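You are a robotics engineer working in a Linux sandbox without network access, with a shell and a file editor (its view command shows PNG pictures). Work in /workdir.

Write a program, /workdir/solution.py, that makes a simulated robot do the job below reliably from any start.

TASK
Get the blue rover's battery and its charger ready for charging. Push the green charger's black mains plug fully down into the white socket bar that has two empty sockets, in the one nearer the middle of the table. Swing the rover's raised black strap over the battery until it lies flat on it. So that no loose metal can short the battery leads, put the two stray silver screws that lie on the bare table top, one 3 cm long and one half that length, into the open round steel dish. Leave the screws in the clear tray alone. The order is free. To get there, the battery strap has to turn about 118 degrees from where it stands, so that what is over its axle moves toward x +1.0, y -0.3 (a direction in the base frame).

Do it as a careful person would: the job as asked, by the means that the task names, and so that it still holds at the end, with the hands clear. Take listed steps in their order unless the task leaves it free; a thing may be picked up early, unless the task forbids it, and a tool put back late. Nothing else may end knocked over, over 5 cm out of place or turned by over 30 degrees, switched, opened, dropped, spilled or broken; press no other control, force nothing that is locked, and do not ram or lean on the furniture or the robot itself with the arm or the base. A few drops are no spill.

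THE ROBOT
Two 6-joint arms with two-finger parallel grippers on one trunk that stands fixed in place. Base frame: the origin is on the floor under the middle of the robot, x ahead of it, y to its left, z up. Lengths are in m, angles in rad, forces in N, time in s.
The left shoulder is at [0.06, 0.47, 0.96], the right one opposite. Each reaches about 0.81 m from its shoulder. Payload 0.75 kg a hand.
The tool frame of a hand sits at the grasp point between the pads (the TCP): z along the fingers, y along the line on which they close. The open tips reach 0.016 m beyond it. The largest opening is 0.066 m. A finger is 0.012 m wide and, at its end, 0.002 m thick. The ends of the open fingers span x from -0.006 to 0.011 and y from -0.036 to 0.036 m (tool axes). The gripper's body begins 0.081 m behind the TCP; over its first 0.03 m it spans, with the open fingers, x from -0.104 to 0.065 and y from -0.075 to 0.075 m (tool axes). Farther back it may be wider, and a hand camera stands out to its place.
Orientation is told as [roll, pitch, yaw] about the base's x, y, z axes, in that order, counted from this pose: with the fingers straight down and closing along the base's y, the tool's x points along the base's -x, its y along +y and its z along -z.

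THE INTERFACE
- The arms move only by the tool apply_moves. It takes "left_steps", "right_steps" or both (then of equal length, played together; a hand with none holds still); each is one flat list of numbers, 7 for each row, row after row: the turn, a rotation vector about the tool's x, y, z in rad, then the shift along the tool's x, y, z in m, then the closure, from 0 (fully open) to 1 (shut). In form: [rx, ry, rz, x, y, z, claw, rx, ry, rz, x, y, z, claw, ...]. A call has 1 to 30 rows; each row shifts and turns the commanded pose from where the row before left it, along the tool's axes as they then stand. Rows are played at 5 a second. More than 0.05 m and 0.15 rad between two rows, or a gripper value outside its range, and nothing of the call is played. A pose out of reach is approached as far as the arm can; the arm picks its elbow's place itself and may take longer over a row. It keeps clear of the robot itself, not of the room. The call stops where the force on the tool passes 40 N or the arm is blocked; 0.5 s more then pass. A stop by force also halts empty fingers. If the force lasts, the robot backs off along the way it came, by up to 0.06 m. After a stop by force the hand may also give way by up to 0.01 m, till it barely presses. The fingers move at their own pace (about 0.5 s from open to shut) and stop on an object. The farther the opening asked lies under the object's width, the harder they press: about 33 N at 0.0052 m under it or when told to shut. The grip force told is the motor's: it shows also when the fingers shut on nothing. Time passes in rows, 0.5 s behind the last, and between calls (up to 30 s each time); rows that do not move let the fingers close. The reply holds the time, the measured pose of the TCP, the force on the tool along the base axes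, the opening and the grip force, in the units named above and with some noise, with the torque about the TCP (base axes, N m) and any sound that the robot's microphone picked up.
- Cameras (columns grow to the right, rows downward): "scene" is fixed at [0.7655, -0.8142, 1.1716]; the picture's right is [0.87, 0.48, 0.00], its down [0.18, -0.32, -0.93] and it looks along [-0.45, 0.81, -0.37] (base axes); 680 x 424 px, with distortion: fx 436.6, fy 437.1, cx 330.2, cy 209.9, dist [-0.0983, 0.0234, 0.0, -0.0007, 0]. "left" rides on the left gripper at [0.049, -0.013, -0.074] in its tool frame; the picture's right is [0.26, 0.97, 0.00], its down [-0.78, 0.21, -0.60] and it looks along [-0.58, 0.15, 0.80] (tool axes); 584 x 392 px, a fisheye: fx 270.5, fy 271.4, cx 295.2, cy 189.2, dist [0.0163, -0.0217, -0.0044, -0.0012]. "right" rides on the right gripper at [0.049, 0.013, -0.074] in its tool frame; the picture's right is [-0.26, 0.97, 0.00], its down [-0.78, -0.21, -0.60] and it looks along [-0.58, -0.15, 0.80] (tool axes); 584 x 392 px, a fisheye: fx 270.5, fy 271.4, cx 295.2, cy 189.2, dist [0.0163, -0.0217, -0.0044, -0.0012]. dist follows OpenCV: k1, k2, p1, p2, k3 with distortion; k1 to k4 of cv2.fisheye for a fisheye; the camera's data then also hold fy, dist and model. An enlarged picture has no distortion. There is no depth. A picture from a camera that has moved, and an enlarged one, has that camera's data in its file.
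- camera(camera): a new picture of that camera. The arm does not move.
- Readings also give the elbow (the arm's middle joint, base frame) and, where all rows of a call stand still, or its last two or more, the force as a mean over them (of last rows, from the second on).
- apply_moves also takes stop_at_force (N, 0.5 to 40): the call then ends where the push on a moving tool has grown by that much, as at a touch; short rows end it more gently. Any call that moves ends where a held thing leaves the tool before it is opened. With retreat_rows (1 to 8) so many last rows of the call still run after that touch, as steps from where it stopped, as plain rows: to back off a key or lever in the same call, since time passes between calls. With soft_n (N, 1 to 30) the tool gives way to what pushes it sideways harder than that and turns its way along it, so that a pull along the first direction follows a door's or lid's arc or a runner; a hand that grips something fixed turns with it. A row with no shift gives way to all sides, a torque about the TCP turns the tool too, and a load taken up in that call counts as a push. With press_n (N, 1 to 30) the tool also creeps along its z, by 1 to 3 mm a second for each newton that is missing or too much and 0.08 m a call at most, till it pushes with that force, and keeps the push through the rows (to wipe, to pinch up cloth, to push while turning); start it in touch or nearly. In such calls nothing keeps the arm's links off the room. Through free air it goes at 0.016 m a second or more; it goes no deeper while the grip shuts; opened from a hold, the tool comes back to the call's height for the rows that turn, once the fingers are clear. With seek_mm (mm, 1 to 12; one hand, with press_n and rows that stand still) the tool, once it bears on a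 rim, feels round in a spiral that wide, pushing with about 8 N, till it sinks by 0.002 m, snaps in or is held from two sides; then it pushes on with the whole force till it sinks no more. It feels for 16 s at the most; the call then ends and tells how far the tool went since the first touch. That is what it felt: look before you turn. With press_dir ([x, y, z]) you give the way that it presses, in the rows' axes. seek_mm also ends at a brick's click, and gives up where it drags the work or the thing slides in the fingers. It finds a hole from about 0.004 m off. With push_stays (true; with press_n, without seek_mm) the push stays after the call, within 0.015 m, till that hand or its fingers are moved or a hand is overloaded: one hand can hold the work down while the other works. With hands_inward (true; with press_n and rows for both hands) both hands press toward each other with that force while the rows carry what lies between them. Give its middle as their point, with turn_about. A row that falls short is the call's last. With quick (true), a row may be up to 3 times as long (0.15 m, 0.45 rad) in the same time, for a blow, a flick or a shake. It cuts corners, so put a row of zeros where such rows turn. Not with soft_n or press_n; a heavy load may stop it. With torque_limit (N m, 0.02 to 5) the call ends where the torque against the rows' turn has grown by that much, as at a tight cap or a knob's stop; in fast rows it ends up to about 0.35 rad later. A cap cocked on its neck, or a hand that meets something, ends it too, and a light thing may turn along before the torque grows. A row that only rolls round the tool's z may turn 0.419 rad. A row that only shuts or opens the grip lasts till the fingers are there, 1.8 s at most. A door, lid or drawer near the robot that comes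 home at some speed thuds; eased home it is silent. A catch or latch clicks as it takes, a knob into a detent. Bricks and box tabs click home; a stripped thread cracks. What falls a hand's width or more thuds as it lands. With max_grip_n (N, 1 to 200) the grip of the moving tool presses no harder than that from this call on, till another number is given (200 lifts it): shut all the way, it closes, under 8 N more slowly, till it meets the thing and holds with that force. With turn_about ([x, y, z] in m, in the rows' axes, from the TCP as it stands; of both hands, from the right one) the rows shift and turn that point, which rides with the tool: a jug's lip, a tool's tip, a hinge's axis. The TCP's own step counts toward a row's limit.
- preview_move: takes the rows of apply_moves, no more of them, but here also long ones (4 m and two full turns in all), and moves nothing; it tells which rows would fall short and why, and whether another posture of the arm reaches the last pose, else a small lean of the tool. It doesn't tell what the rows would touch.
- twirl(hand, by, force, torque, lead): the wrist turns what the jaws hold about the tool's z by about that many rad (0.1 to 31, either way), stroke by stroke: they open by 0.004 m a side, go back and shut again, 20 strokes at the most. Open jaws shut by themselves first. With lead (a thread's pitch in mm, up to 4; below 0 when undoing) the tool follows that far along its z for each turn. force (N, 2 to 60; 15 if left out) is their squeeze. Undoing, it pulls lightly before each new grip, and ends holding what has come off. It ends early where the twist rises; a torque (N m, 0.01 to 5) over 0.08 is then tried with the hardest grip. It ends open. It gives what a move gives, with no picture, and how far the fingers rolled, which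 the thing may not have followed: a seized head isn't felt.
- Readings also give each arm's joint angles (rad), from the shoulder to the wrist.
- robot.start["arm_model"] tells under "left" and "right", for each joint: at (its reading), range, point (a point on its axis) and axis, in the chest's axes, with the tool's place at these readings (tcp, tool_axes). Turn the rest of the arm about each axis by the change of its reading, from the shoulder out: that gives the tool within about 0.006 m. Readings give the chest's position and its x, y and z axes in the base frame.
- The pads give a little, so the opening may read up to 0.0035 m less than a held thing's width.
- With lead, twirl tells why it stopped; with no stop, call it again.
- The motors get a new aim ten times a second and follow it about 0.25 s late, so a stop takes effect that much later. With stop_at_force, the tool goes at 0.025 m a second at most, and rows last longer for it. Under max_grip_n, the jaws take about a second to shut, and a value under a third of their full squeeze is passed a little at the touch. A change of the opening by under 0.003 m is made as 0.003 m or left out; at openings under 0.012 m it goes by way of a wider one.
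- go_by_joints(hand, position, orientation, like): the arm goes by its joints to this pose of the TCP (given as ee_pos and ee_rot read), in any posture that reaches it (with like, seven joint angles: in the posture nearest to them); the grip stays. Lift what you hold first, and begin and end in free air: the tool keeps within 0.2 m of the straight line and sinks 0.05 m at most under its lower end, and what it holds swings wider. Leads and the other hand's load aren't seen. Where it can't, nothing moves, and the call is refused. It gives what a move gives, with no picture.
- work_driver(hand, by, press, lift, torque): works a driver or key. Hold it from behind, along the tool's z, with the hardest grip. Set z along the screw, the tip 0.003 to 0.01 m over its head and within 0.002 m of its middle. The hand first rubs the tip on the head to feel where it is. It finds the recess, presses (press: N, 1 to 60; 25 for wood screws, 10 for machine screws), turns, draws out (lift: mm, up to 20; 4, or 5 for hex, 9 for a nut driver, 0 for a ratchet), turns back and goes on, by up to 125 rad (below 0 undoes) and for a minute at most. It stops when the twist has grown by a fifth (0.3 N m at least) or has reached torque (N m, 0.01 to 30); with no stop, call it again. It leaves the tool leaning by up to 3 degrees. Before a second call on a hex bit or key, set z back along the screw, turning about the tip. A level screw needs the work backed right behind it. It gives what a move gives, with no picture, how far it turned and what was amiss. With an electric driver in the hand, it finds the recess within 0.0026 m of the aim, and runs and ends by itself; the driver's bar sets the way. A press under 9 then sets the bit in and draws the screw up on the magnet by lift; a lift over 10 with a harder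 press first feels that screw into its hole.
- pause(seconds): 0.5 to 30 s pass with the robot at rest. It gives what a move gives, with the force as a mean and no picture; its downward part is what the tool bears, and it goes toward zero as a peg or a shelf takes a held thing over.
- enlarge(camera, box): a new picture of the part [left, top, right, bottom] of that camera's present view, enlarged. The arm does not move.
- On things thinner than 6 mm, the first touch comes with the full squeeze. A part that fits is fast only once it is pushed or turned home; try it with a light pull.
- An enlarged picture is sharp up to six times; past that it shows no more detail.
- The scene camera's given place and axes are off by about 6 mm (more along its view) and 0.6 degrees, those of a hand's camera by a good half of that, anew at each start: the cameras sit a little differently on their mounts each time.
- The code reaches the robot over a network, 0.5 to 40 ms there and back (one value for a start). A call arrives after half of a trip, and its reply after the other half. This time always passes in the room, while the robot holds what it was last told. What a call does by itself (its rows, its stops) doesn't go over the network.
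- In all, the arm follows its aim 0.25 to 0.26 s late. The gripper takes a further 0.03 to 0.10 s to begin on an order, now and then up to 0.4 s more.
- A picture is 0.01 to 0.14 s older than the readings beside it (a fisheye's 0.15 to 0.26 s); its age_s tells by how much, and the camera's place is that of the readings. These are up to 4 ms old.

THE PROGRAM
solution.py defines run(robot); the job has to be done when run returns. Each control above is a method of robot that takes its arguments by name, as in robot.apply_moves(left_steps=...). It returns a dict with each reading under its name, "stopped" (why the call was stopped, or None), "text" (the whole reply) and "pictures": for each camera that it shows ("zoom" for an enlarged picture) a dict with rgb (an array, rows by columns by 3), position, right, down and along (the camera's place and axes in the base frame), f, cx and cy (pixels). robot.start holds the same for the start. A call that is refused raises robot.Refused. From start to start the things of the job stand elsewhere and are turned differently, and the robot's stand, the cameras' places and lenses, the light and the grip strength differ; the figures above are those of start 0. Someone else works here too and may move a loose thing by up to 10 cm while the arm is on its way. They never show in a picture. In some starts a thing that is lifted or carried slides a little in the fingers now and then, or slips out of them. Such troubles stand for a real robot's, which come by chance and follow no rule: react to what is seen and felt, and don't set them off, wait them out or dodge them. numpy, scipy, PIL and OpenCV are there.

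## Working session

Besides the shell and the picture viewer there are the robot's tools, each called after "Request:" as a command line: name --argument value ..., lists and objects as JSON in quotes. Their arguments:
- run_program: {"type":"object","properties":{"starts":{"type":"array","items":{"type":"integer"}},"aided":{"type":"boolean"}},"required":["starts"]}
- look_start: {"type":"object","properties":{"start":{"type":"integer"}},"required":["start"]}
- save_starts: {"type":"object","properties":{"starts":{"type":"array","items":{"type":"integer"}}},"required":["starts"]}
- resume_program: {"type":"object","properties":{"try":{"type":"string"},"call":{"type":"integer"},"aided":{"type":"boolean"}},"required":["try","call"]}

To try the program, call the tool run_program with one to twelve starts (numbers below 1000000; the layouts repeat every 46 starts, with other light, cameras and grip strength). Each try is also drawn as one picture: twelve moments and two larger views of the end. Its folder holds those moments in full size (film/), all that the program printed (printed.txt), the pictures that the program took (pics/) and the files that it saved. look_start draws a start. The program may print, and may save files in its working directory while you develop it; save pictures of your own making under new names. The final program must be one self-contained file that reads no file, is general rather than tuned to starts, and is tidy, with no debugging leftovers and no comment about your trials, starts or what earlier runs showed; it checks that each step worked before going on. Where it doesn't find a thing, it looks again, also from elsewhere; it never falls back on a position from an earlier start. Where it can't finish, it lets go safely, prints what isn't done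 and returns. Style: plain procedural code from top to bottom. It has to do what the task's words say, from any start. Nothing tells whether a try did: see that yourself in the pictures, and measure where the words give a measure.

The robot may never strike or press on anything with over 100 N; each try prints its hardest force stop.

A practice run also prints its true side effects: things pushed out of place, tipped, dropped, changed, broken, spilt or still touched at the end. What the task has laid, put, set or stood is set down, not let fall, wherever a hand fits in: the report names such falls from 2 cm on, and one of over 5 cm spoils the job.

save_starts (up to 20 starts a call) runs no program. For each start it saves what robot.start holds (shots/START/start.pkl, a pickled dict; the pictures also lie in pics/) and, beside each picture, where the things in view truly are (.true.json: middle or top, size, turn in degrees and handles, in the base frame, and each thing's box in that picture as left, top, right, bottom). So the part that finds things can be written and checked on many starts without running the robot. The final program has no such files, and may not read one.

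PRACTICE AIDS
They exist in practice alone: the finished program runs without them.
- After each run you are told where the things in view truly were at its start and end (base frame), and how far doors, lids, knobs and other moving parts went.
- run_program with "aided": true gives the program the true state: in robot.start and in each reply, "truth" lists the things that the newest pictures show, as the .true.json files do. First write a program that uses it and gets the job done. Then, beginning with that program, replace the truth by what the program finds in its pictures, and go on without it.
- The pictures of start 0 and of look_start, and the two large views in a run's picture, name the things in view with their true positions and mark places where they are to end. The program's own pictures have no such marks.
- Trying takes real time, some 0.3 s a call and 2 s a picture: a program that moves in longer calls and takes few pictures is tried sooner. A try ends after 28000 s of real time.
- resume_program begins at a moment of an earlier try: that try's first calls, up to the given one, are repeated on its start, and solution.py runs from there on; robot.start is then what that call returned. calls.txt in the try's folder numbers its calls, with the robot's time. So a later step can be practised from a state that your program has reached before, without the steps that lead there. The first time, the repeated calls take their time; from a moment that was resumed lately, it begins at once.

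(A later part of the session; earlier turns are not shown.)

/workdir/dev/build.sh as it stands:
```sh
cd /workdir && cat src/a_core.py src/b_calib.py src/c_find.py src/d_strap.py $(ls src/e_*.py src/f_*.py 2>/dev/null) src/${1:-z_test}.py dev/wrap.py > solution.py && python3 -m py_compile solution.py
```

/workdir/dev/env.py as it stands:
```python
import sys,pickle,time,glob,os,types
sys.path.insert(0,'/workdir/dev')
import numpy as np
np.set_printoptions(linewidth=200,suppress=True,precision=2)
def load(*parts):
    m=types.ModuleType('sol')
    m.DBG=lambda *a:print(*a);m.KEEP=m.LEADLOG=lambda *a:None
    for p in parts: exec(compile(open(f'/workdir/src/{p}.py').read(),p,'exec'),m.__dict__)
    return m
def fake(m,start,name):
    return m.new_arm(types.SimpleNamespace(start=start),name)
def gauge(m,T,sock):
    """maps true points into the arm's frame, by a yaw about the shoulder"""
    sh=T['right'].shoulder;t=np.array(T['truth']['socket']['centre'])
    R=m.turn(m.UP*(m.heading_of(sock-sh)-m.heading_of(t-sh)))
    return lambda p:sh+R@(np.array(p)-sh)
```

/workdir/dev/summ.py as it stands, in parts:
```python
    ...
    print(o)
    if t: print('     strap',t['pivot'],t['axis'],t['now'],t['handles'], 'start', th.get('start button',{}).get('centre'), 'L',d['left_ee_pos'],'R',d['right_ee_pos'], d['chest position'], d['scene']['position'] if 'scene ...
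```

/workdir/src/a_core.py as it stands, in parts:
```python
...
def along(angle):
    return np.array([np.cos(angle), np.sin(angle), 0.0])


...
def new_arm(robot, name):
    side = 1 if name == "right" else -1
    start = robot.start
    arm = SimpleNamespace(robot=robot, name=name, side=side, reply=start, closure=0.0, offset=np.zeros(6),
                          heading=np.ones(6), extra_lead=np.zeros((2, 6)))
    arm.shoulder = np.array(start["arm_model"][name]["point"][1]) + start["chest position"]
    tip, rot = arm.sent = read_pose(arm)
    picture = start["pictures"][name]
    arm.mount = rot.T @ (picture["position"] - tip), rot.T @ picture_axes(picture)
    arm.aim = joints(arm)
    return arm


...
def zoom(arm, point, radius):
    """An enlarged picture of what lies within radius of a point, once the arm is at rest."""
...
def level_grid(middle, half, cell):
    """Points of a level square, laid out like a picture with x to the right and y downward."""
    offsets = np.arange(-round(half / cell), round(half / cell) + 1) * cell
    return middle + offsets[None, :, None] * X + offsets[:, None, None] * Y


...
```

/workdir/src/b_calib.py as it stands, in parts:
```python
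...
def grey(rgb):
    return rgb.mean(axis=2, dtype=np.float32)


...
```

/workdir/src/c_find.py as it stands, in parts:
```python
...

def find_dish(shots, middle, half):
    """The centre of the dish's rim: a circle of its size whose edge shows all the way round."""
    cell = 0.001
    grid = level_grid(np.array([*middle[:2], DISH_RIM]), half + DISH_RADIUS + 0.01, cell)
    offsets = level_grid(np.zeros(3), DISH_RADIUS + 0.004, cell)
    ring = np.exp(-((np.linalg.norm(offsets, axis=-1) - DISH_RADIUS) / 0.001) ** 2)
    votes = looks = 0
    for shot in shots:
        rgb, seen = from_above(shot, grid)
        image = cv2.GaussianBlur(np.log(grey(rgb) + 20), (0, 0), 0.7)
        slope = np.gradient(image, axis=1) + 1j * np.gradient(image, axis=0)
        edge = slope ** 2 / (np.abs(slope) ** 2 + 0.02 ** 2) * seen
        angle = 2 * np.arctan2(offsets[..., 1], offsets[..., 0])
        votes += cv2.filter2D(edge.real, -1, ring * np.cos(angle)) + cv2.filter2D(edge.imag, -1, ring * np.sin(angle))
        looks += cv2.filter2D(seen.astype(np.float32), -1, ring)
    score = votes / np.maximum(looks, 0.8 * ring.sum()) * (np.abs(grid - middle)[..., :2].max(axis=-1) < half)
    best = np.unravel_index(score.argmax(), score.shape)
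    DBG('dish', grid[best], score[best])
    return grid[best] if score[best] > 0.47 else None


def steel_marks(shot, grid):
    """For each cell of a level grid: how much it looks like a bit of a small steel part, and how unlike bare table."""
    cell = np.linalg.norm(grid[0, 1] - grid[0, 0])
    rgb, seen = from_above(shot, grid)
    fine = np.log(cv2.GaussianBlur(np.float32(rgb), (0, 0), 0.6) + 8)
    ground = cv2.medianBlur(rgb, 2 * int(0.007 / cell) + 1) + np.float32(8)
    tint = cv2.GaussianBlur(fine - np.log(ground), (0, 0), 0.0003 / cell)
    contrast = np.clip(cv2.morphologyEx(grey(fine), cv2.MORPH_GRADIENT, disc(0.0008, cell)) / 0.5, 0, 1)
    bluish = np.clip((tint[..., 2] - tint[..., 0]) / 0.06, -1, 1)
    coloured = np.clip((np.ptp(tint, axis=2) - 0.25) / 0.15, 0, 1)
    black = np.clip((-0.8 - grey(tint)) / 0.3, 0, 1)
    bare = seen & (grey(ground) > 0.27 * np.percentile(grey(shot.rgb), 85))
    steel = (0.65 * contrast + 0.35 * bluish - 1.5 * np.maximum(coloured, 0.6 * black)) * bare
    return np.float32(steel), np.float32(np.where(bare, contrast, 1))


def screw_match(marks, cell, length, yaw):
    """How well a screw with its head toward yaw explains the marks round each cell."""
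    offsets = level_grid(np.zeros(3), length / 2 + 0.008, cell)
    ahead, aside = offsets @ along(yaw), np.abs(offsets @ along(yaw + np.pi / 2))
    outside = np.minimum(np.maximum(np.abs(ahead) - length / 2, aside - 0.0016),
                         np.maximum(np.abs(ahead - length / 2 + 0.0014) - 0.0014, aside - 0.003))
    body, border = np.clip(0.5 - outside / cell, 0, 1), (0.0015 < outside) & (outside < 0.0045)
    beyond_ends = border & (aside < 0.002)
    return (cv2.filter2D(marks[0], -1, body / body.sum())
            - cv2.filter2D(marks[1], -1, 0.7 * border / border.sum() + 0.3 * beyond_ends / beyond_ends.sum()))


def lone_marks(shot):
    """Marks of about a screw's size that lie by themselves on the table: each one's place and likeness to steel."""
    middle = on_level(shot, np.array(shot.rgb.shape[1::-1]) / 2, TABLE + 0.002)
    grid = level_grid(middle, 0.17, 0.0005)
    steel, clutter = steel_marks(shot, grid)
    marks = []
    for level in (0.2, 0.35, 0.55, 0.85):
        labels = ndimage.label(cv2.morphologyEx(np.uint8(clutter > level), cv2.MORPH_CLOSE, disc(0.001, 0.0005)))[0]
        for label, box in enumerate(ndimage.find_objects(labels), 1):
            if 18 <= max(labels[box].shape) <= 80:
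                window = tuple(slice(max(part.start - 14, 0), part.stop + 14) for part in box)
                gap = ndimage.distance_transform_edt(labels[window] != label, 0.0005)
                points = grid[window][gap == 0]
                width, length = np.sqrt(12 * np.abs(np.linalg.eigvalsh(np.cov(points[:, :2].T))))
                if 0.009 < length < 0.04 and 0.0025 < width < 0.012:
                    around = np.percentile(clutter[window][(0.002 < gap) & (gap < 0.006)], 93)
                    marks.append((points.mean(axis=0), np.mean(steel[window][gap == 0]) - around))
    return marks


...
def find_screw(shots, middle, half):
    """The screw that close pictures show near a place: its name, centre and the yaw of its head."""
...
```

```bash
cd /workdir && python3 - <<'E'
s=open('src/c_find.py').read()
a=s.index('def screw_match(');b=s.index('def lone_marks(')
s=s[:a]+'''def screw_match(marks, cell, length, yaw):
    """How well a screw with its head toward yaw explains the marks round each cell."""
    steel, clutter, *grain = marks
    offsets = level_grid(np.zeros(3), length / 2 + 0.006, cell)
    ahead, aside = offsets @ along(yaw), np.abs(offsets @ along(yaw + np.pi / 2))
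    off_shaft = np.maximum(np.abs(ahead + 0.0014) - length / 2 + 0.0014, aside - 0.0017)
    outside = np.minimum(off_shaft, np.maximum(np.abs(ahead - length / 2 + 0.0014) - 0.0014, aside - 0.003))
    shaft, body = np.clip(0.5 - off_shaft / cell, 0, 1), np.clip(0.5 - outside / cell, 0, 1)
    border = (0.0015 < outside) & (outside < 0.0045)
    ends = border & (aside < 0.002)
    lengthwise = -grain[0] * np.cos(2 * yaw) - grain[1] * np.sin(2 * yaw)
    return (0.6 * cv2.filter2D(steel, -1, body / body.sum())
            + 0.5 * cv2.filter2D(np.float32(lengthwise), -1, shaft / shaft.sum() - 0.7 * ends / ends.sum())
            - 0.7 * cv2.filter2D(clutter, -1, 0.7 * border / border.sum() + 0.3 * ends / ends.sum()))


'''+s[b:]
s=s.replace('''    """For each cell of a level grid: how much it looks like a bit of a small steel part, and how unlike bare table."""''',
'''    """Maps on a level grid: likeness to a small steel part, unlikeness to bare table, and the direction of edges."""''')
s=s.replace('''    return np.float32(steel), np.float32(np.where(bare, contrast, 1))''','''    grain = edge_directions(grey(fine), 0.0002 / cell, 100 * cell) * bare
    return np.float32([steel, np.where(bare, contrast, 1), grain.real, grain.imag])''')
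s=s.replace("steel, clutter = steel_marks(shot, grid)","steel, clutter = steel_marks(shot, grid)[:2]")
s=s.replace('''def find_dish(''','''def edge_directions(image, blur, faint):
    """The slopes of an image as complex numbers of twice their angle: of size one, unless they are faint."""
    smooth = cv2.GaussianBlur(image, (0, 0), blur)
    slope = np.gradient(smooth, axis=1) + 1j * np.gradient(smooth, axis=0)
    return slope ** 2 / (np.abs(slope) ** 2 + faint ** 2)


def find_dish(''')
s=s.replace('''        image = cv2.GaussianBlur(np.log(grey(rgb) + 20), (0, 0), 0.7)
        slope = np.gradient(image, axis=1) + 1j * np.gradient(image, axis=0)
        edge = slope ** 2 / (np.abs(slope) ** 2 + 0.02 ** 2) * seen
''','''        edge = edge_directions(np.log(grey(rgb) + 20), 0.7, 0.02) * seen
''')
open('src/c_find.py','w').write(s)
E
cat > dev/t16.py <<'E'
from env import *
m=load('a_core','b_calib','c_find')
R=[]
m.DBG=lambda *a:R.append('%s %3d %.2f/%.2f'%(a[1][0],a[3],a[4],a[5]))
for d in '0 1 13 28'.split():
    st,log,tr,K,_=pickle.load(open(f'../runs/009_start{d}/calls.pkl','rb'))
    for k in K:
        if k[0]=='screw':
            R.clear();m.find_screw(k[3],k[4],0.012)
            for s in k[3]: m.find_screw([s],k[4],0.008)
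            print(k[2][0],(tr.get(k[2],{}).get('yaw')+180)%360,' | '.join(R))
E
cd dev; python3 t16.py; sed -i 's/0.0002 \/ cell, 100 \* cell/0.0002 \/ cell, 50 * cell/' ../src/c_find.py; echo; python3 t16.py
```

```text
l 107.0 l 108 0.57/0.45 | l 108 0.66/0.66 | l 108 0.63/0.63 | l 108 0.45/0.45
s 263.0 s 264 0.35/0.21 | s  84 0.43/0.43 | s 264 0.47/0.47 | s  66 0.38/0.38
l 96.0 l  96 0.62/0.60 | l  90 0.69/0.69 | l  96 0.60/0.60 | l  90 0.70/0.70
s 340.0 s 336 0.60/0.48 | s 342 0.53/0.53 | s 348 0.52/0.52 | s 336 0.85/0.85
l 79.0 l  78 0.57/0.60 | l  78 0.65/0.65 | l 258 0.61/0.61 | l  72 0.64/0.64
s 202.0 s 204 0.72/0.68 | s 204 0.75/0.75 | s 204 0.68/0.68 | s 204 0.75/0.75
l 347.0 l 348 0.70/0.63 | l 348 0.75/0.75 | l 354 0.65/0.65 | l 348 0.75/0.75
s 341.0 s 342 0.64/0.62 | s 342 0.64/0.64 | s 342 0.62/0.62 | s 342 0.80/0.80

l 107.0 l 108 0.61/0.53 | l 282 0.72/0.72 | l 108 0.67/0.67 | l 108 0.53/0.53
s 263.0 s 246 0.41/0.42 | s  84 0.49/0.49 | s 264 0.50/0.50 | s  66 0.48/0.48
l 96.0 l  96 0.65/0.60 | l  90 0.74/0.74 | l  90 0.63/0.63 | l  96 0.74/0.74
s 340.0 s 336 0.65/0.53 | s 342 0.60/0.60 | s 348 0.59/0.59 | s 336 0.89/0.89
l 79.0 l  72 0.63/0.58 | l  72 0.70/0.70 | l 258 0.66/0.66 | l  72 0.69/0.69
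s 202.0 s 204 0.76/0.73 | s 204 0.80/0.80 | s 204 0.73/0.73 | s 204 0.80/0.80
l 347.0 l 348 0.76/0.69 | l 348 0.81/0.81 | l 354 0.72/0.72 | l 348 0.81/0.81
s 341.0 s 342 0.69/0.63 | s 342 0.70/0.70 | s 342 0.63/0.63 | s 336 0.87/0.87
```

```bash
cd /workdir && sed -i 's/0.0002 \/ cell, 50 \* cell/0.0002 \/ cell, 75 * cell/' src/c_find.py && sh dev/build.sh
```

```text
(no output)
```

Request:
run_program --starts '[1,0]' --aided true

```text
start 1: the program ran to its end; ended at 409 s after 270 calls; force stops 3, the hardest at 40 N; side effects: none; picture: runs/011_start1/film.png
truly, at the start (base frame, m): battery charger plug middle [0.551, -0.242, 0.761], turned -173.0 degrees; socket middle [0.402, -0.31, 0.768], turned 90.0 degrees; battery strap middle [0.522, 0.259, 0.88], turned to 120.0 degrees (shut -3.0, open 170.0); long screw middle [0.609, -0.078, 0.742], turned -84.0 degrees; steel parts dish middle [0.649, -0.225, 0.752], turned 78.0 degrees; short screw middle [0.552, -0.317, 0.742], turned 160.0 degrees; motor nut middle [0.491, 0.228, 0.827], turned 75.0 degrees; balance wire middle [0.5, 0.121, 0.798]; balance wire middle [0.503, 0.119, 0.799]; balance wire middle [0.506, 0.118, 0.798]; balance wire middle [0.508, 0.118, 0.798]; balance board middle [0.39, 0.055, 0.744], turned 90.0 degrees; battery power lead middle [0.534, 0.092, 0.799]; balance board lead middle [0.394, 0.011, 0.746]; drive wheel middle [0.443, 0.258, 0.778], turned to 0.0 degrees (shut 0.0, open 360.0); start button middle [0.457, -0.038, 0.788], slid to -0.0 (shut 0.0, open 0.002)
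truly, at the end (base frame, m): battery charger plug middle [0.402, -0.31, 0.782], turned -90.0 degrees; socket middle [0.402, -0.31, 0.768], turned 90.0 degrees; battery strap middle [0.522, 0.259, 0.88], turned to 120.0 degrees (shut -3.0, open 170.0); long screw middle [0.63, -0.072, 0.742], turned -92.0 degrees; steel parts dish middle [0.648, -0.225, 0.752], turned 78.0 degrees; short screw middle [0.65, -0.223, 0.749], turned 163.0 degrees; slotted wall panel middle [0.457, 0.333, 0.849], turned 75.0 degrees; battery charger cord middle [0.415, -0.244, 0.778]; drive wheel middle [0.443, 0.258, 0.778], turned to 0.0 degrees (shut 0.0, open 360.0); rover battery middle [0.566, 0.267, 0.839], turned 75.0 degrees; rover chassis middle [0.609, 0.397, 0.805], turned 75.0 degrees; organiser lid middle [0.575, 0.623, 0.818], turned to 91.0 degrees (shut 0.0, open 92.0); controller module middle [0.644, 0.338, 0.849], turned 75.0 degrees; timber stand middle [0.573, 0.282, 0.776], turned 75.0 degrees; kitchen scale middle [0.62, -0.455, 0.749], turned 90.0 degrees; terminal block middle [0.514, 0.673, 0.75], turned 10.0 degrees
truly, parts that move: battery strap turns from -3 (shut) to 170 (open) degrees: 120 at the start, 120 to 120 on the way, 120 at the end; drive wheel turns from 0 (shut) to 360 (open) degrees: 0 at the start, 0 to 0 on the way, 0 at the end; start button slides from 0 (shut) to 2 (open) mm: -0 at the start, -0 to -0 on the way, -0 at the end; charge current dial turns from 0 (shut) to 180 (open) degrees: 0 at the start, 0 to 0 on the way, 0 at the end; charger mode switch slides from 0 (shut) to 10 (open) mm: 0 at the start, 0 to 0 on the way, 0 at the end; kitchen scale tare button slides from 0 (shut) to 2 (open) mm: -0 at the start, -0 to -0 on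 the way, -0 at the end; organiser lid turns from 0 (shut) to 92 (open) degrees: 91 at the start, 91 to 91 on the way, 91 at the end; main switch slides from 0 (shut) to 10 (open) mm: 0 at the start, 0 to 0 on the way, 0 at the end
197 TROUBLE the long screw was not gripped
233 TROUBLE the long screw was not gripped
NOT DONE the arm was stopped on its way

start 0: the program ran to its end; ended at 833 s after 547 calls; force stops 1, the hardest at 40 N; side effects: none; picture: runs/011_start0/film.png
truly, at the start (base frame, m): battery charger plug middle [0.516, -0.228, 0.761], turned -20.0 degrees; socket middle [0.402, -0.31, 0.768], turned 90.0 degrees; battery strap middle [0.522, 0.259, 0.88], turned to 120.0 degrees (shut -3.0, open 170.0); long screw middle [0.581, -0.152, 0.742], turned -73.0 degrees; steel parts dish middle [0.619, -0.243, 0.752], turned 154.0 degrees; short screw middle [0.492, -0.411, 0.742], turned 83.0 degrees; balance wire middle [0.5, 0.121, 0.798]; balance wire middle [0.503, 0.119, 0.799]; balance wire middle [0.506, 0.118, 0.798]; balance wire middle [0.508, 0.118, 0.798]; balance board middle [0.39, 0.055, 0.744], turned 90.0 degrees; start button middle [0.457, -0.038, 0.788], slid to -0.0 (shut 0.0, open 0.002); balance board lead middle [0.394, 0.011, 0.746]; battery power lead middle [0.534, 0.092, 0.799]; battery return lead middle [0.545, 0.09, 0.796]; charger mode switch middle [0.457, -0.08, 0.789], slid to 0.0 (shut 0.0, open 0.01)
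truly, at the end (base frame, m): battery charger plug middle [0.403, -0.31, 0.789], turned -90.0 degrees; socket middle [0.402, -0.31, 0.768], turned 90.0 degrees; battery strap middle [0.522, 0.259, 0.88], turned to 120.0 degrees (shut -3.0, open 170.0); long screw middle [0.617, -0.252, 0.749], turned -86.0 degrees; steel parts dish middle [0.619, -0.243, 0.752], turned 154.0 degrees; short screw middle [0.623, -0.244, 0.749], turned 92.0 degrees; slotted wall panel middle [0.457, 0.334, 0.849], turned 75.0 degrees; battery charger cord middle [0.415, -0.255, 0.779]; drive wheel middle [0.443, 0.258, 0.778], turned to 0.0 degrees (shut 0.0, open 360.0); rover battery middle [0.566, 0.268, 0.839], turned 75.0 degrees; rover chassis middle [0.609, 0.397, 0.805], turned 75.0 degrees; organiser lid middle [0.575, 0.623, 0.818], turned to 91.0 degrees (shut 0.0, open 92.0); controller module middle [0.644, 0.338, 0.849], turned 75.0 degrees; timber stand middle [0.573, 0.282, 0.776], turned 75.0 degrees; terminal block middle [0.502, 0.652, 0.75], turned 33.0 degrees; kitchen scale middle [0.62, -0.455, 0.749], turned 90.0 degrees
truly, parts that move: battery strap turns from -3 (shut) to 170 (open) degrees: 120 at the start, 120 to 120 on the way, 120 at the end; start button slides from 0 (shut) to 2 (open) mm: -0 at the start, -0 to -0 on the way, -0 at the end; charger mode switch slides from 0 (shut) to 10 (open) mm: 0 at the start, 0 to 0 on the way, 0 at the end; drive wheel turns from 0 (shut) to 360 (open) degrees: 0 at the start, 0 to 0 on the way, 0 at the end; charge current dial turns from 0 (shut) to 180 (open) degrees: 0 at the start, 0 to 0 on the way, 0 at the end; kitchen scale tare button slides from 0 (shut) to 2 (open) mm: -0 at the start, -0 to -0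 on the way, -0 at the end; organiser lid turns from 0 (shut) to 92 (open) degrees: 91 at the start, 91 to 91 on the way, 91 at the end; main switch slides from 0 (shut) to 10 (open) mm: 0 at the start, 0 to 0 on the way, 0 at the end
90 TROUBLE the plug did not go fully home
136 TROUBLE the plug was not found
206 TROUBLE the plug was not found
258 TROUBLE the plug lies where it cannot be taken
304 TROUBLE the plug lies where it cannot be taken
350 TROUBLE the plug was not found
397 TROUBLE the plug was not where it had been seen
NOT DONE the plug was not where it had been seen
```

```bash
cd /workdir; cut -c1-170 runs/011_start1/dbg.txt; echo; cut -c1-170 runs/011_start0/dbg.txt | grep -v '^[1-3][0-9][0-9] '
```

```text
36 sockets 6 6 6
45 level right 0.0017
54 plug [ 0.5464 -0.246   0.7718] [-173.3    1.6   -1.7] 0.6667
62 refit [ 0.6  1.5 -1.2] [ 0.1 -0.4  0. ] 0.6667
72 refit [-0.   0.1  0.1] [-0.5 -0.1 -0.1] 0.4933
78 above tip [ 400.3 -312.2  810.6] err [1.4 0.4 0.5] F [5.2, 4.3, 3.1] w 0.035 None
79 in 12.9 tip [ 398.8 -312.9  801. ] err [-0.1 -0.2  0.9] F [6.5, 5.4, 6.7] w 0.035 None
80 in 7.2 tip [ 399.2 -312.8  795.3] err [ 0.2 -0.1  2.2] F [5.9, 4.8, 10.1] w 0.035 None
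81 in 3.0 tip [ 399.  -312.7  791. ] err [ 0. -0.  6.] F [1.4, 1.4, 19.2] w 0.035 None
82 home 2.1 tip [ 399.4 -312.9  790.1] err [ 0.4 -0.2 10.1] F [-1.9, -0.7, 27.4] w 0.035 None
91 press 2.6 tip [ 398.4 -314.7  806.8] err [-0.6 -2.   8.6] F [-1.3, -1.7, 27.9] w 0.0126 None
92 press 2.1 tip [ 398.6 -314.8  806.3] err [-0.5 -2.1 11.1] F [-4.6, -3.7, 33.5] w 0.0126 None
93 press -1.7 tip [ 398.  -314.7  802.5] err [-1.  -2.1 10.3] F [-5.4, -4.8, 32.5] w 0.0126 None
128 dish [ 0.645 -0.23   0.763] 0.8134
137 screw short screw [ 0.5474 -0.3208  0.742 ] 336 0.6597 0.594
137 lean [0. 0.] [0.29 0.83 1.32 0.   0.99 0.71]
141 screw short screw [ 0.5469 -0.3218  0.742 ] 336 0.8035 0.8035
147 over screw tip [ 550.5 -322.6  746.9] err [-0.2  0.3 -0.1] F [20.6, 6.3, -6.6] w 0.0146 None
148 touch -0.7 tip [ 549.7 -322.6  739.3] err [-1.   0.3  6. ] F [-27.6, -8.3, 15.6] w 0.0157 None
149    true short screw [0.552, -0.317, 0.742] 160.0 6
150 shut -0.6 tip [ 551.2 -322.5  739.4] err [0.5 0.4 6.1] F [-17.1, -4.9, 13.8] w 0.0048 None
151 lifted tip [ 549.9 -322.9  781.7] err [-0.8 -0.1 -1.3] F [-2.0, -0.5, -9.3] w 0.0048 None
152    true short screw [0.552, -0.318, 0.784] 159.0 6
155 dish [ 0.645 -0.231  0.763] 0.5759
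160 in dish tip [ 649.7 -229.4  752.2] err [2.3 1.4 2.2] F [-18.1, -7.6, 4.5] w 0.0048 None
182 screw long screw [ 0.6064 -0.0819  0.742 ] 96 0.655 0.601
182 lean [-16. -20.] [ 0.6   1.14  0.76  0.14  0.8  -1.2 ]
188 screw long screw [ 0.6054 -0.0809  0.742 ] 90 0.7033 0.7033
192 over screw tip [605.4 -72.4 752. ] err [ 0.4 -0.3 -0. ] F [-27.3, -17.7, 4.7] w 0.0148 None
193 touch 3.5 tip [610.7 -70.7 745.4] err [ 5.7  1.4 13.2] F [-21.6, -14.6, 11.2] w 0.0146 None
194    true long screw [0.612, -0.078, 0.742] -84.0 16
195 shut 1.2 tip [611.3 -71.4 743.1] err [0. 0. 0.] F [0.3, 0.0, 0.5] w 0.0 stopped in row 1 (right hand): the force on the tool passed its limit at 40 N (the readings ar
196 lifted tip [604.7 -78.2 805.2] err [ 6.3  1.  21.5] F [26.1, 18.2, -6.6] w 0.0 None
197    true long screw [0.621, -0.074, 0.742] -84.0 60
197 TROUBLE the long screw was not gripped
217 screw long screw [ 0.6173 -0.0786  0.742 ] 96 0.6629 0.6129
217 lean [-12. -26.] [ 0.63  1.15  0.75 -0.01  0.74 -1.1 ]
225 screw long screw [ 0.6163 -0.0776  0.742 ] 96 0.5987 0.5987
228 over screw tip [615.8 -69.5 751.4] err [-0.4 -0.1 -0.9] F [-27.0, -18.7, 5.0] w 0.0146 None
229 touch 4.2 tip [622.5 -65.5 745.5] err [ 6.3  3.9 14. ] F [-25.4, -20.0, 13.4] w 0.0146 None
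230    true long screw [0.624, -0.074, 0.742] -86.0 62
231 shut 4.8 tip [624.1 -63.8 746.2] err [0. 0. 0.] F [24.9, 19.1, -1.4] w 0.0 stopped in row 1 (right hand): the force on the tool passed its limit at 40 N (the readings
232 lifted tip [606.2 -74.8 778.8] err [-1.2  0.6 -4.3] F [25.5, 18.6, -6.9] w 0.0 None
233    true long screw [0.63, -0.072, 0.742] -92.0 120
233 TROUBLE the long screw was not gripped
253 screw long screw [ 0.5962 -0.2301  0.742 ] 96 0.2187 -0.0212
262 screw short screw [ 0.7122 -0.1283  0.742 ] 252 0.1664 0.1678

36 sockets 6 6 6
45 level right -0.003
54 plug [ 0.5225 -0.2327  0.7707] [-20.8  -0.7  -1.4] 0.6756
54 plug [ 0.5225 -0.2326  0.7705] [-20.6   0.3  -1.6] 0.6933
58 refit [ 0.1  0.6 -0.1] [ 0.  -0.1  0.1] 0.6733
69 refit [-0.1 -1.1  0.6] [-0.7  0.1  0. ] 0.3867
75 above tip [ 413.4 -313.7  808. ] err [ 1.2 -0.3 -0.4] F [0.5, 1.6, 2.3] w 0.0352 None
76 in 13.6 tip [ 412.4 -313.5  799.9] err [ 0.1 -0.2  1.6] F [2.6, 2.4, 10.8] w 0.0352 None
77 in 8.6 tip [ 412.4 -313.5  795. ] err [ 0.2 -0.1  3.6] F [-1.1, 1.0, 13.6] w 0.0352 None
78 in 6.3 tip [ 413.5 -314.2  792.7] err [ 1.2 -0.9  9.3] F [-1.7, -2.3, 24.6] w 0.0352 None
79 home 5.6 tip [ 414.4 -313.9  791.9] err [ 2.1 -0.6 13.6] F [-4.3, -2.5, 35.4] w 0.0352 None
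88 press 7.8 tip [ 410.4 -313.9  810.8] err [-0.7 -0.6 13.8] F [-12.4, -6.0, 37.2] w 0.012 None
89 press 7.8 tip [ 409.5 -313.7  810.7] err [0. 0. 0.] F [-2.9, -1.7, 1.1] w 0.012 stopped in row 3 (right hand): the force on the tool passed its limit at 40 N (the read
90 TROUBLE the plug did not go fully home
440 dish [ 0.626 -0.25   0.763] 0.7794
449 screw long screw [ 0.5883 -0.1571  0.742 ] 108 0.5829 0.463
449 lean [-2. -8.] [ 0.54  1.12  0.74 -0.    1.13 -1.34]
454 screw long screw [ 0.5868 -0.1561  0.742 ] 102 0.6729 0.6729
457 over screw tip [ 586.3 -150.3  748.5] err [0.4 0.5 0.1] F [-17.4, -8.4, 4.1] w 0.0144 None
458 touch 2.4 tip [ 589.4 -148.6  742.5] err [ 3.5  2.2 10.9] F [-25.2, -14.7, 14.6] w 0.0152 None
459    true long screw [0.581, -0.152, 0.742] -73.0 3
460 shut 1.6 tip [ 591.3 -147.   741.7] err [ 5.3  3.8 10.2] F [-23.2, -13.2, 10.6] w 0.0044 None
461 lifted tip [ 582.6 -153.4  783.2] err [-0.6 -0.9  0.2] F [24.4, 15.5, -6.5] w 0.0044 None
462    true long screw [0.578, -0.156, 0.784] -72.0 2
465 dish [ 0.626 -0.251  0.763] 0.6454
472 in dish tip [ 625.7 -248.2  749.4] err [ 0.  -0.7 -0.2] F [-13.4, -5.4, 4.2] w 0.0044 None
494 screw long screw [ 0.6518 -0.2882  0.742 ] 18 0.1822 -0.0541
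503 screw short screw [ 0.7295 -0.4225  0.742 ] 6 0.212 -0.0086
512 screw short screw [ 0.4976 -0.416   0.742 ] 258 0.357 0.2391
512 lean [-0.  0.] [ 0.13  0.64  1.71 -0.    0.8  -1.24]
517 screw short screw [ 0.4976 -0.415   0.742 ] 264 0.431 0.431
520 over screw tip [ 498.2 -414.1  746.2] err [ 0.4  0.3 -0.8] F [4.6, 0.8, 3.5] w 0.0152 None
521 touch 1.5 tip [ 499.2 -414.7  741.5] err [ 1.4 -0.3  6.9] F [-6.3, 0.0, 16.9] w 0.014 None
522    true short screw [0.492, -0.411, 0.742] 83.0 6
523 shut -0.2 tip [ 499.8 -414.8  739.8] err [ 2.  -0.4  5.2] F [-4.6, -0.4, 13.1] w 0.0044 None
524 lifted tip [ 495.5 -415.6  780.6] err [-2.3 -1.2 -2.4] F [3.6, 1.1, -8.3] w 0.0044 None
525    true short screw [0.49, -0.413, 0.788] 75.0 34
528 dish [ 0.624 -0.251  0.763] 0.6212
532 in dish tip [ 628.5 -247.4  753. ] err [2.6 0.1 3.5] F [-29.0, -11.5, 8.8] w 0.0044 None
```

```bash
cd /workdir/dev && python3 - <<'E'
from env import *
import cv2
for d,idx in (('1',[194,195,230,231,268,269]),('0',[87,88,89])):
    st,log,tr,K,L=pickle.load(open(f'../runs/011_start{d}/calls.pkl','rb'))
    for i in idx:
        if i<len(log): n,k,r=log[i];print(d,i,n,len(k.get('right_steps',[]))//7,r['text'][:900].replace('\n',' | ') if r.get('stopped') else (r.get('right_ee_pos'),r.get('right_wrist_force')))
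ims=[k[2].rgb for k in K if k[0]=='refit'][:2]+[s.rgb for k in [k for k in K if k[0]=='plug' and k[1]>90][:1] for s in k[2]]
st,log,tr,K,L=pickle.load(open(f'../runs/011_start1/calls.pkl','rb'))
ims+=[s.rgb for k in K if k[0]=='indish' for s in k[2]]
ims=[cv2.resize((255*(i/255.)**.7).astype(np.uint8),(400,400)) for i in ims]
cv2.imwrite('a.png',np.vstack([np.hstack(ims[:4]),np.hstack(ims[4:8])])[...,::-1])
print(tr['battery charger plug'])
import json
print([f for f in sorted(glob.glob('../runs/011_start1/pics/*zoom.json')) if json.load(open(f))['position'][1]<-0.7])
E
```

```text
1 194 apply_moves 4 t: 295.3 | left_ee_pos: [0.3269, 0.4502, 1.045] | left_ee_rot: [-0.005, 0.0, -0.002] | left_wrist_force: [-0.7, -0.1, 0.6] | left_mean force: [-0.03, 0.05, 0.13] | left_moment: [0.02, 0.02, 0.03] | left_grip_width: 0.0661 | left_gripper_force: 0.1 | left_joint angles: [0.07, -0.3, 0.0, 1.936, 0.005, 1.506, 0.068] | left_elbow: [0.0281, 0.472, 1.2639] | right_ee_pos: [0.6109, -0.0713, 0.7619] | right_ee_rot: [-0.424, -0.304, 1.801] | right_wrist_force: [0.3, 0.0, 0.5] | right_mean force: [-22.29, -15.43, 12.13] | right_moment: [-0.28, 0.16, 0.06] | right_grip_width: 0.0 | right_gripper_force: 0.2 | right_joint angles: [0.595, 1.15, 0.0, 0.735, 0.155, 0.757, -1.225] | right_elbow: [0.307, -0.3033, 1.028] | right joints allow a turn about the tool's z of: [4.189, -1.745] | chest position: [0.0001, -0.0, 0.9601] | chest axes: [[1.0, 0.0, 0.0], [0.0, 1.0, 0.0], [0.0, 0.0, 1.0]] | stops so far: 1, the hardest at 40 N | stopped in row 1 (r
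1 195 apply_moves 10 ([0.6036, -0.0786, 0.824], [26.1, 18.2, -6.6])
1 230 apply_moves 4 t: 347.7 | left_ee_pos: [0.3269, 0.4502, 1.045] | left_ee_rot: [-0.005, 0.0, -0.002] | left_wrist_force: [0.1, 1.1, 0.1] | left_mean force: [-0.02, -0.06, -0.37] | left_moment: [-0.01, 0.01, -0.01] | left_grip_width: 0.0661 | left_gripper_force: 0.0 | left_joint angles: [0.07, -0.3, 0.0, 1.936, 0.005, 1.506, 0.068] | left_elbow: [0.0281, 0.472, 1.2639] | right_ee_pos: [0.6211, -0.0625, 0.7647] | right_ee_rot: [-0.529, -0.239, 1.812] | right_wrist_force: [24.9, 19.1, -1.4] | right_mean force: [-24.01, -18.23, 12.89] | right_moment: [-0.07, 0.32, 0.01] | right_grip_width: 0.0 | right_gripper_force: 22.4 | right_joint angles: [0.628, 1.162, 0.0, 0.719, -0.003, 0.682, -1.117] | right_elbow: [0.3021, -0.294, 1.0241] | right joints allow a turn about the tool's z of: [4.189, -1.92] | chest position: [-0.0, -0.0, 0.9601] | chest axes: [[1.0, 0.0, 0.0001], [0.0, 1.0, 0.0], [-0.0001, 0.0, 1.0]] | stops so far: 2, the hardest at 40 N | stoppe
1 231 apply_moves 9 ([0.6035, -0.0736, 0.7973], [25.5, 18.6, -6.9])
1 268 apply_moves 19 t: 404.5 | left_ee_pos: [0.3269, 0.4502, 1.045] | left_ee_rot: [-0.005, 0.0, -0.002] | left_wrist_force: [-0.2, -0.2, 0.0] | left_moment: [0.03, -0.05, 0.01] | left_grip_width: 0.0661 | left_gripper_force: 0.1 | left_joint angles: [0.07, -0.3, 0.0, 1.936, 0.005, 1.506, 0.068] | left_elbow: [0.0281, 0.472, 1.2639] | right_ee_pos: [0.6356, -0.1316, 0.8592] | right_ee_rot: [-0.087, -0.428, 0.386] | right_wrist_force: [-27.0, -17.7, -1.5] | right_moment: [0.11, -0.25, 0.02] | right_grip_width: 0.0655 | right_gripper_force: 0.1 | right_joint angles: [0.581, 1.051, 0.0, 0.578, -0.185, 1.115, 0.262] | right_elbow: [0.3019, -0.3111, 1.058] | right joints allow a turn about the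 tool's z of: [2.793, -3.316] | chest position: [0.0001, -0.0, 0.9601] | chest axes: [[1.0, 0.0, 0.0], [0.0, 1.0, 0.0], [0.0, 0.0, 1.0]] | stops so far: 3, the hardest at 40 N | stopped in row 14 (right hand): the force on the tool passed its limit at 40 N (the rea
1 269 apply_moves 18 ([0.3417, -0.4471, 1.045], [13.8, 1.3, 4.6])
0 87 apply_moves 14 ([0.4034, -0.3112, 0.8267], [-12.4, -6.0, 37.2])
0 88 apply_moves 4 t: 140.6 | left_ee_pos: [0.3265, 0.4498, 1.0463] | left_ee_rot: [-0.004, -0.004, -0.002] | left_wrist_force: [0.8, -0.2, -1.0] | left_moment: [0.01, 0.0, 0.0] | left_grip_width: 0.066 | left_gripper_force: 0.1 | left_joint angles: [0.073, -0.304, 0.0, 1.934, 0.003, 1.508, 0.07] | left_elbow: [0.0269, 0.4721, 1.264] | right_ee_pos: [0.4026, -0.311, 0.8267] | right_ee_rot: [0.021, 0.017, -0.03] | right_wrist_force: [-2.9, -1.7, 1.1] | right_moment: [0.08, -0.29, 0.09] | right_grip_width: 0.012 | right_gripper_force: 0.4 | right_joint angles: [0.421, 0.332, 0.0, 1.96, 0.035, 0.859, 0.426] | right_elbow: [0.2008, -0.407, 1.2241] | right joints allow a turn about the tool's z of: [2.618, -3.491] | chest position: [0.0001, -0.0, 0.9599] | chest axes: [[1.0, 0.0001, 0.0001], [-0.0001, 1.0, 0.0], [-0.0001, 0.0, 1.0]] | stops so far: 1, the hardest at 40 N | stopped in row 3 (right hand): the force on the tool passed its limit at 40 N (t
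0 89 apply_moves 4 ([0.4071, -0.3104, 0.8554], [-0.7, 1.2, -10.0])
{'name': 'battery charger plug', 'centre': [0.402, -0.31, 0.782], 'size': [0.036, 0.04, 0.043], 'yaw': -90.0, 'tilt': 0, 'foot_top_z': [0.76, 0.803]}
['../runs/011_start1/pics/176_zoom.json', '../runs/011_start1/pics/179_zoom.json', '../runs/011_start1/pics/225_zoom.json', '../runs/011_start1/pics/228_zoom.json', '../runs/011_start1/pics/264_zoom.json', '../runs/011_start1/pics/267_zoom.json']
```

View /workdir/dev/a.png

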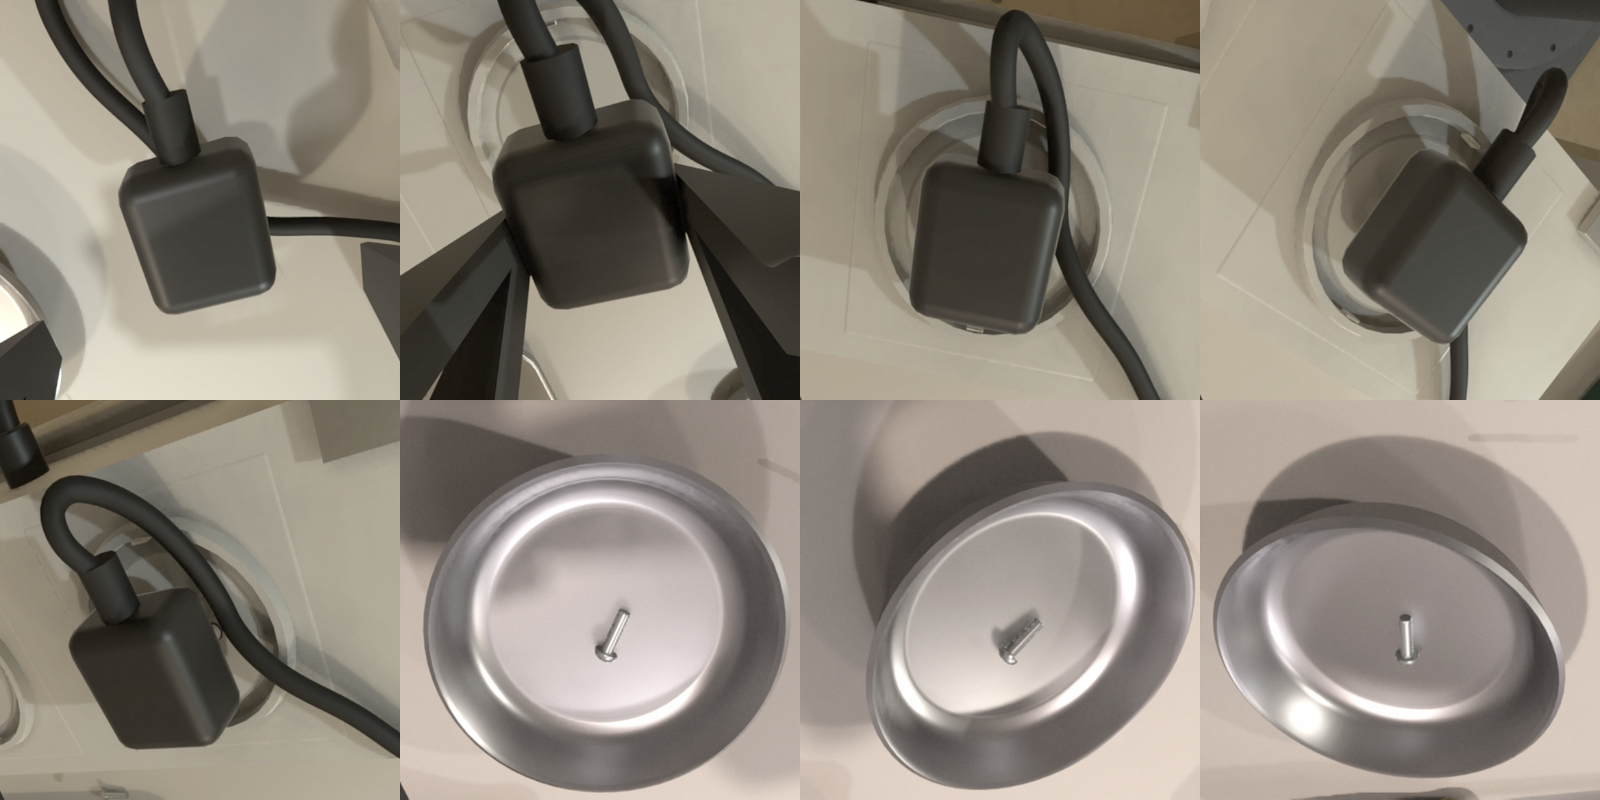

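```bash
cd /workdir && sed -n 84,90p runs/011_start0/calls.txt && cat > solution.py <<'E'
import numpy as np
def run(robot):
    def show(tag,r):
        t=[(x['centre'],x['tilt']) for x in r.get('truth',[]) or [] if x['name']=='battery charger plug']
        print(tag,r['right_ee_pos'],r['right_wrist_force'],r['stopped'],t, r['text'].split('stops so far')[-1][:300] if 'stops so far' in r['text'] else r['text'][-200:])
    show('start',robot.start)
    c=1-0.012/0.066
    for n in (10,20,25,30,30):
        r=robot.apply_moves(right_steps=[0,0,0,0,0,0,c]*15,press_n=n)
        show(n,r)
    robot.enlarge(camera='scene',box=[250,250,330,310])
    show('cam',robot.camera(camera='scene'))
E
```

```text
84 133.5 s apply_moves
85 134.5 s apply_moves
86 135.4 s apply_moves
87 136.3 s apply_moves
88 139.6 s apply_moves
89 140.6 s apply_moves
90 141.9 s apply_moves
```

Request:
resume_program --try "011_start0" --call 87 --aided true

```text
start 0: the program crashed; ended at 150 s after 7 calls; force stops 2, the hardest at 41 N; side effects: charger plug is still touched; picture: runs/012_start0/film.png
truly, at the start (base frame, m): battery charger plug middle [0.516, -0.228, 0.761], turned -20.0 degrees; socket middle [0.402, -0.31, 0.768], turned 90.0 degrees; battery strap middle [0.522, 0.259, 0.88], turned to 120.0 degrees (shut -3.0, open 170.0); long screw middle [0.581, -0.152, 0.742], turned -73.0 degrees; steel parts dish middle [0.619, -0.243, 0.752], turned 154.0 degrees; short screw middle [0.492, -0.411, 0.742], turned 83.0 degrees; balance wire middle [0.5, 0.121, 0.798]; balance wire middle [0.503, 0.119, 0.799]; balance wire middle [0.506, 0.118, 0.798]; balance wire middle [0.508, 0.118, 0.798]; balance board middle [0.39, 0.055, 0.744], turned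 90.0 degrees; start button middle [0.457, -0.038, 0.788], slid to -0.0 (shut 0.0, open 0.002); balance board lead middle [0.394, 0.011, 0.746]; battery power lead middle [0.534, 0.092, 0.799]; battery return lead middle [0.545, 0.09, 0.796]; charger mode switch middle [0.457, -0.08, 0.789], slid to 0.0 (shut 0.0, open 0.01)
truly, at the end (base frame, m): battery charger plug middle [0.403, -0.31, 0.789], turned -90.0 degrees; socket middle [0.402, -0.31, 0.768], turned 90.0 degrees; battery strap middle [0.522, 0.259, 0.88], turned to 120.0 degrees (shut -3.0, open 170.0); long screw middle [0.581, -0.152, 0.742], turned -73.0 degrees; steel parts dish middle [0.619, -0.243, 0.752], turned 154.0 degrees; short screw middle [0.492, -0.411, 0.742], turned 83.0 degrees; battery charger cord middle [0.415, -0.255, 0.779]; charge current dial middle [0.447, -0.129, 0.793], turned to 0.0 degrees (shut 0.0, open 180.0); charger mode switch middle [0.451, -0.088, 0.789], slid to 0.0 (shut 0.0, open 0.01); battery charger middle [0.429, -0.091, 0.762], turned 84.0 degrees; start button middle [0.456, -0.047, 0.788], slid to -0.0 (shut 0.0, open 0.002); slotted wall panel middle [0.457, 0.334, 0.849], turned 75.0 degrees; kitchen scale middle [0.62, -0.455, 0.749], turned 90.0 degrees; kitchen scale tare button middle [0.706, -0.4, 0.759], slid to -0.0 (shut 0.0, open 0.002); yellow battery plug middle [0.55, -0.021, 0.747], turned -90.0 degrees; balance board lead middle [0.396, 0.009, 0.746]
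truly, parts that move: battery strap turns from -3 (shut) to 170 (open) degrees: 120 at the start, 120 to 120 on the way, 120 at the end; start button slides from 0 (shut) to 2 (open) mm: -0 at the start, -0 to -0 on the way, -0 at the end; charger mode switch slides from 0 (shut) to 10 (open) mm: 0 at the start, 0 to 0 on the way, 0 at the end; drive wheel turns from 0 (shut) to 360 (open) degrees: 0 at the start, 0 to 0 on the way, 0 at the end; charge current dial turns from 0 (shut) to 180 (open) degrees: 0 at the start, 0 to 0 on the way, 0 at the end; kitchen scale tare button slides from 0 (shut) to 2 (open) mm: -0 at the start, -0 to -0 on the way, -0 at the end; organiser lid turns from 0 (shut) to 92 (open) degrees: 91 at the start, 91 to 91 on the way, 91 at the end; main switch slides from 0 (shut) to 10 (open) mm: 0 at the start, 0 to 0 on the way, 0 at the end
ght joints allow a turn about the tool's z of: [2.618, -3.491]
chest position: [0.0001, -0.0001, 0.96]
chest axes: [[1.0, 0.0, 0.0], [0.0, 1.0, 0.0], [0.0, 0.0, 1.0]]
10 [0.4145, -0.3056, 0.8278] [-0.7, -1.6, 17.3] None [([0.403, -0.31, 0.79], 3)] 2, -0.4061, 1.2231]
right joints allow a turn about the tool's z of: [2.618, -3.491]
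chest position: [-0.0002, -0.0, 0.96]
chest axes: [[1.0, 0.0, 0.0003], [0.0, 1.0, -0.0001], [-0.0003, 0.0001, 1.0]]
20 [0.4149, -0.3054, 0.8276] [-4.9, -4.2, 24.1] None [([0.403, -0.31, 0.79], 4)] 2, -0.4061, 1.2231]
right joints allow a turn about the tool's z of: [2.618, -3.491]
chest position: [-0.0004, -0.0, 0.96]
chest axes: [[1.0, 0.0, 0.0005], [0.0, 1.0, -0.0002], [-0.0005, 0.0002, 1.0]]
25 [0.4151, -0.3052, 0.8275] [-3.5, -3.7, 29.2] None [([0.403, -0.31, 0.79], 4)] 0.4061, 1.2231]
right joints allow a turn about the tool's z of: [2.618, -3.491]
chest position: [-0.0005, 0.0003, 0.9599]
chest axes: [[1.0, 0.0, 0.0007], [0.0, 1.0, -0.0002], [-0.0007, 0.0002, 1.0]]
30 [0.4145, -0.3054, 0.8278] [-4.1, -1.9, 4.1] stopped in row 5 (right hand): the force on the tool passed its limit at 41 N (the readings are from after the stop); the commanded pose is now the measured one [([0.403, -0.31, 0.789], 3)] : 1, the hardest at 41 N
stopped in row 5 (right hand): the force on the tool passed its limit at 41 N (the readings are from after the stop); the commanded pose is now the measured one
30 [0.419, -0.3035, 0.8275] [-3.1, -1.7, 4.0] stopped in row 7 (right hand): the force on the tool passed its limit at 40 N (the readings are from after the stop); the commanded pose is now the measured one [([0.403, -0.31, 0.789], 4)] : 2, the hardest at 41 N
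stopped in row 7 (right hand): the force on the tool passed its limit at 40 N (the readings are from after the stop); the commanded pose is now the measured one
Traceback (most recent call last):
  File "solution.py", line 12, in run
    show('cam',robot.camera(camera='scene'))
    ~~~~^^^^^^^^^^^^^^^^^^^^^^^^^^^^^^^^^^^^
  File "solution.py", line 5, in show
    print(tag,r['right_ee_pos'],r['right_wrist_force'],r['stopped'],t, r['text'].split('stops so far')[-1][:300] if 'stops so far' in r['text'] else r['text'][-200:])
              ~^^^^^^^^^^^^^^^^
KeyError: 'right_ee_pos'
```

```bash
cd /workdir && ls runs/012_start0/pics | tail -6; python3 - <<'E'
import cv2,glob,numpy as np,pickle,sys
f=sorted(glob.glob('runs/012_start0/pics/*zoom.png'))[-1]
a=cv2.imread(f);a=(255*(a/255.)**.6).astype(np.uint8)
st,log,tr,K,L=pickle.load(open('runs/011_start0/calls.pkl','rb'))
P=[k for k in K if k[0]=='plug' and k[1]>90][0]
ims=[cv2.resize((255*(s.rgb[100:480,100:480,::-1]/255.)**.5).astype(np.uint8),(510,510),interpolation=cv2.INTER_CUBIC) for s in P[2][::2]]
cv2.imwrite('dev/a.png',np.hstack([cv2.resize(a,(680,510))]+ims))
E
```

```text
114_zoom.json
114_zoom.png
115_scene.json
115_scene.png
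```

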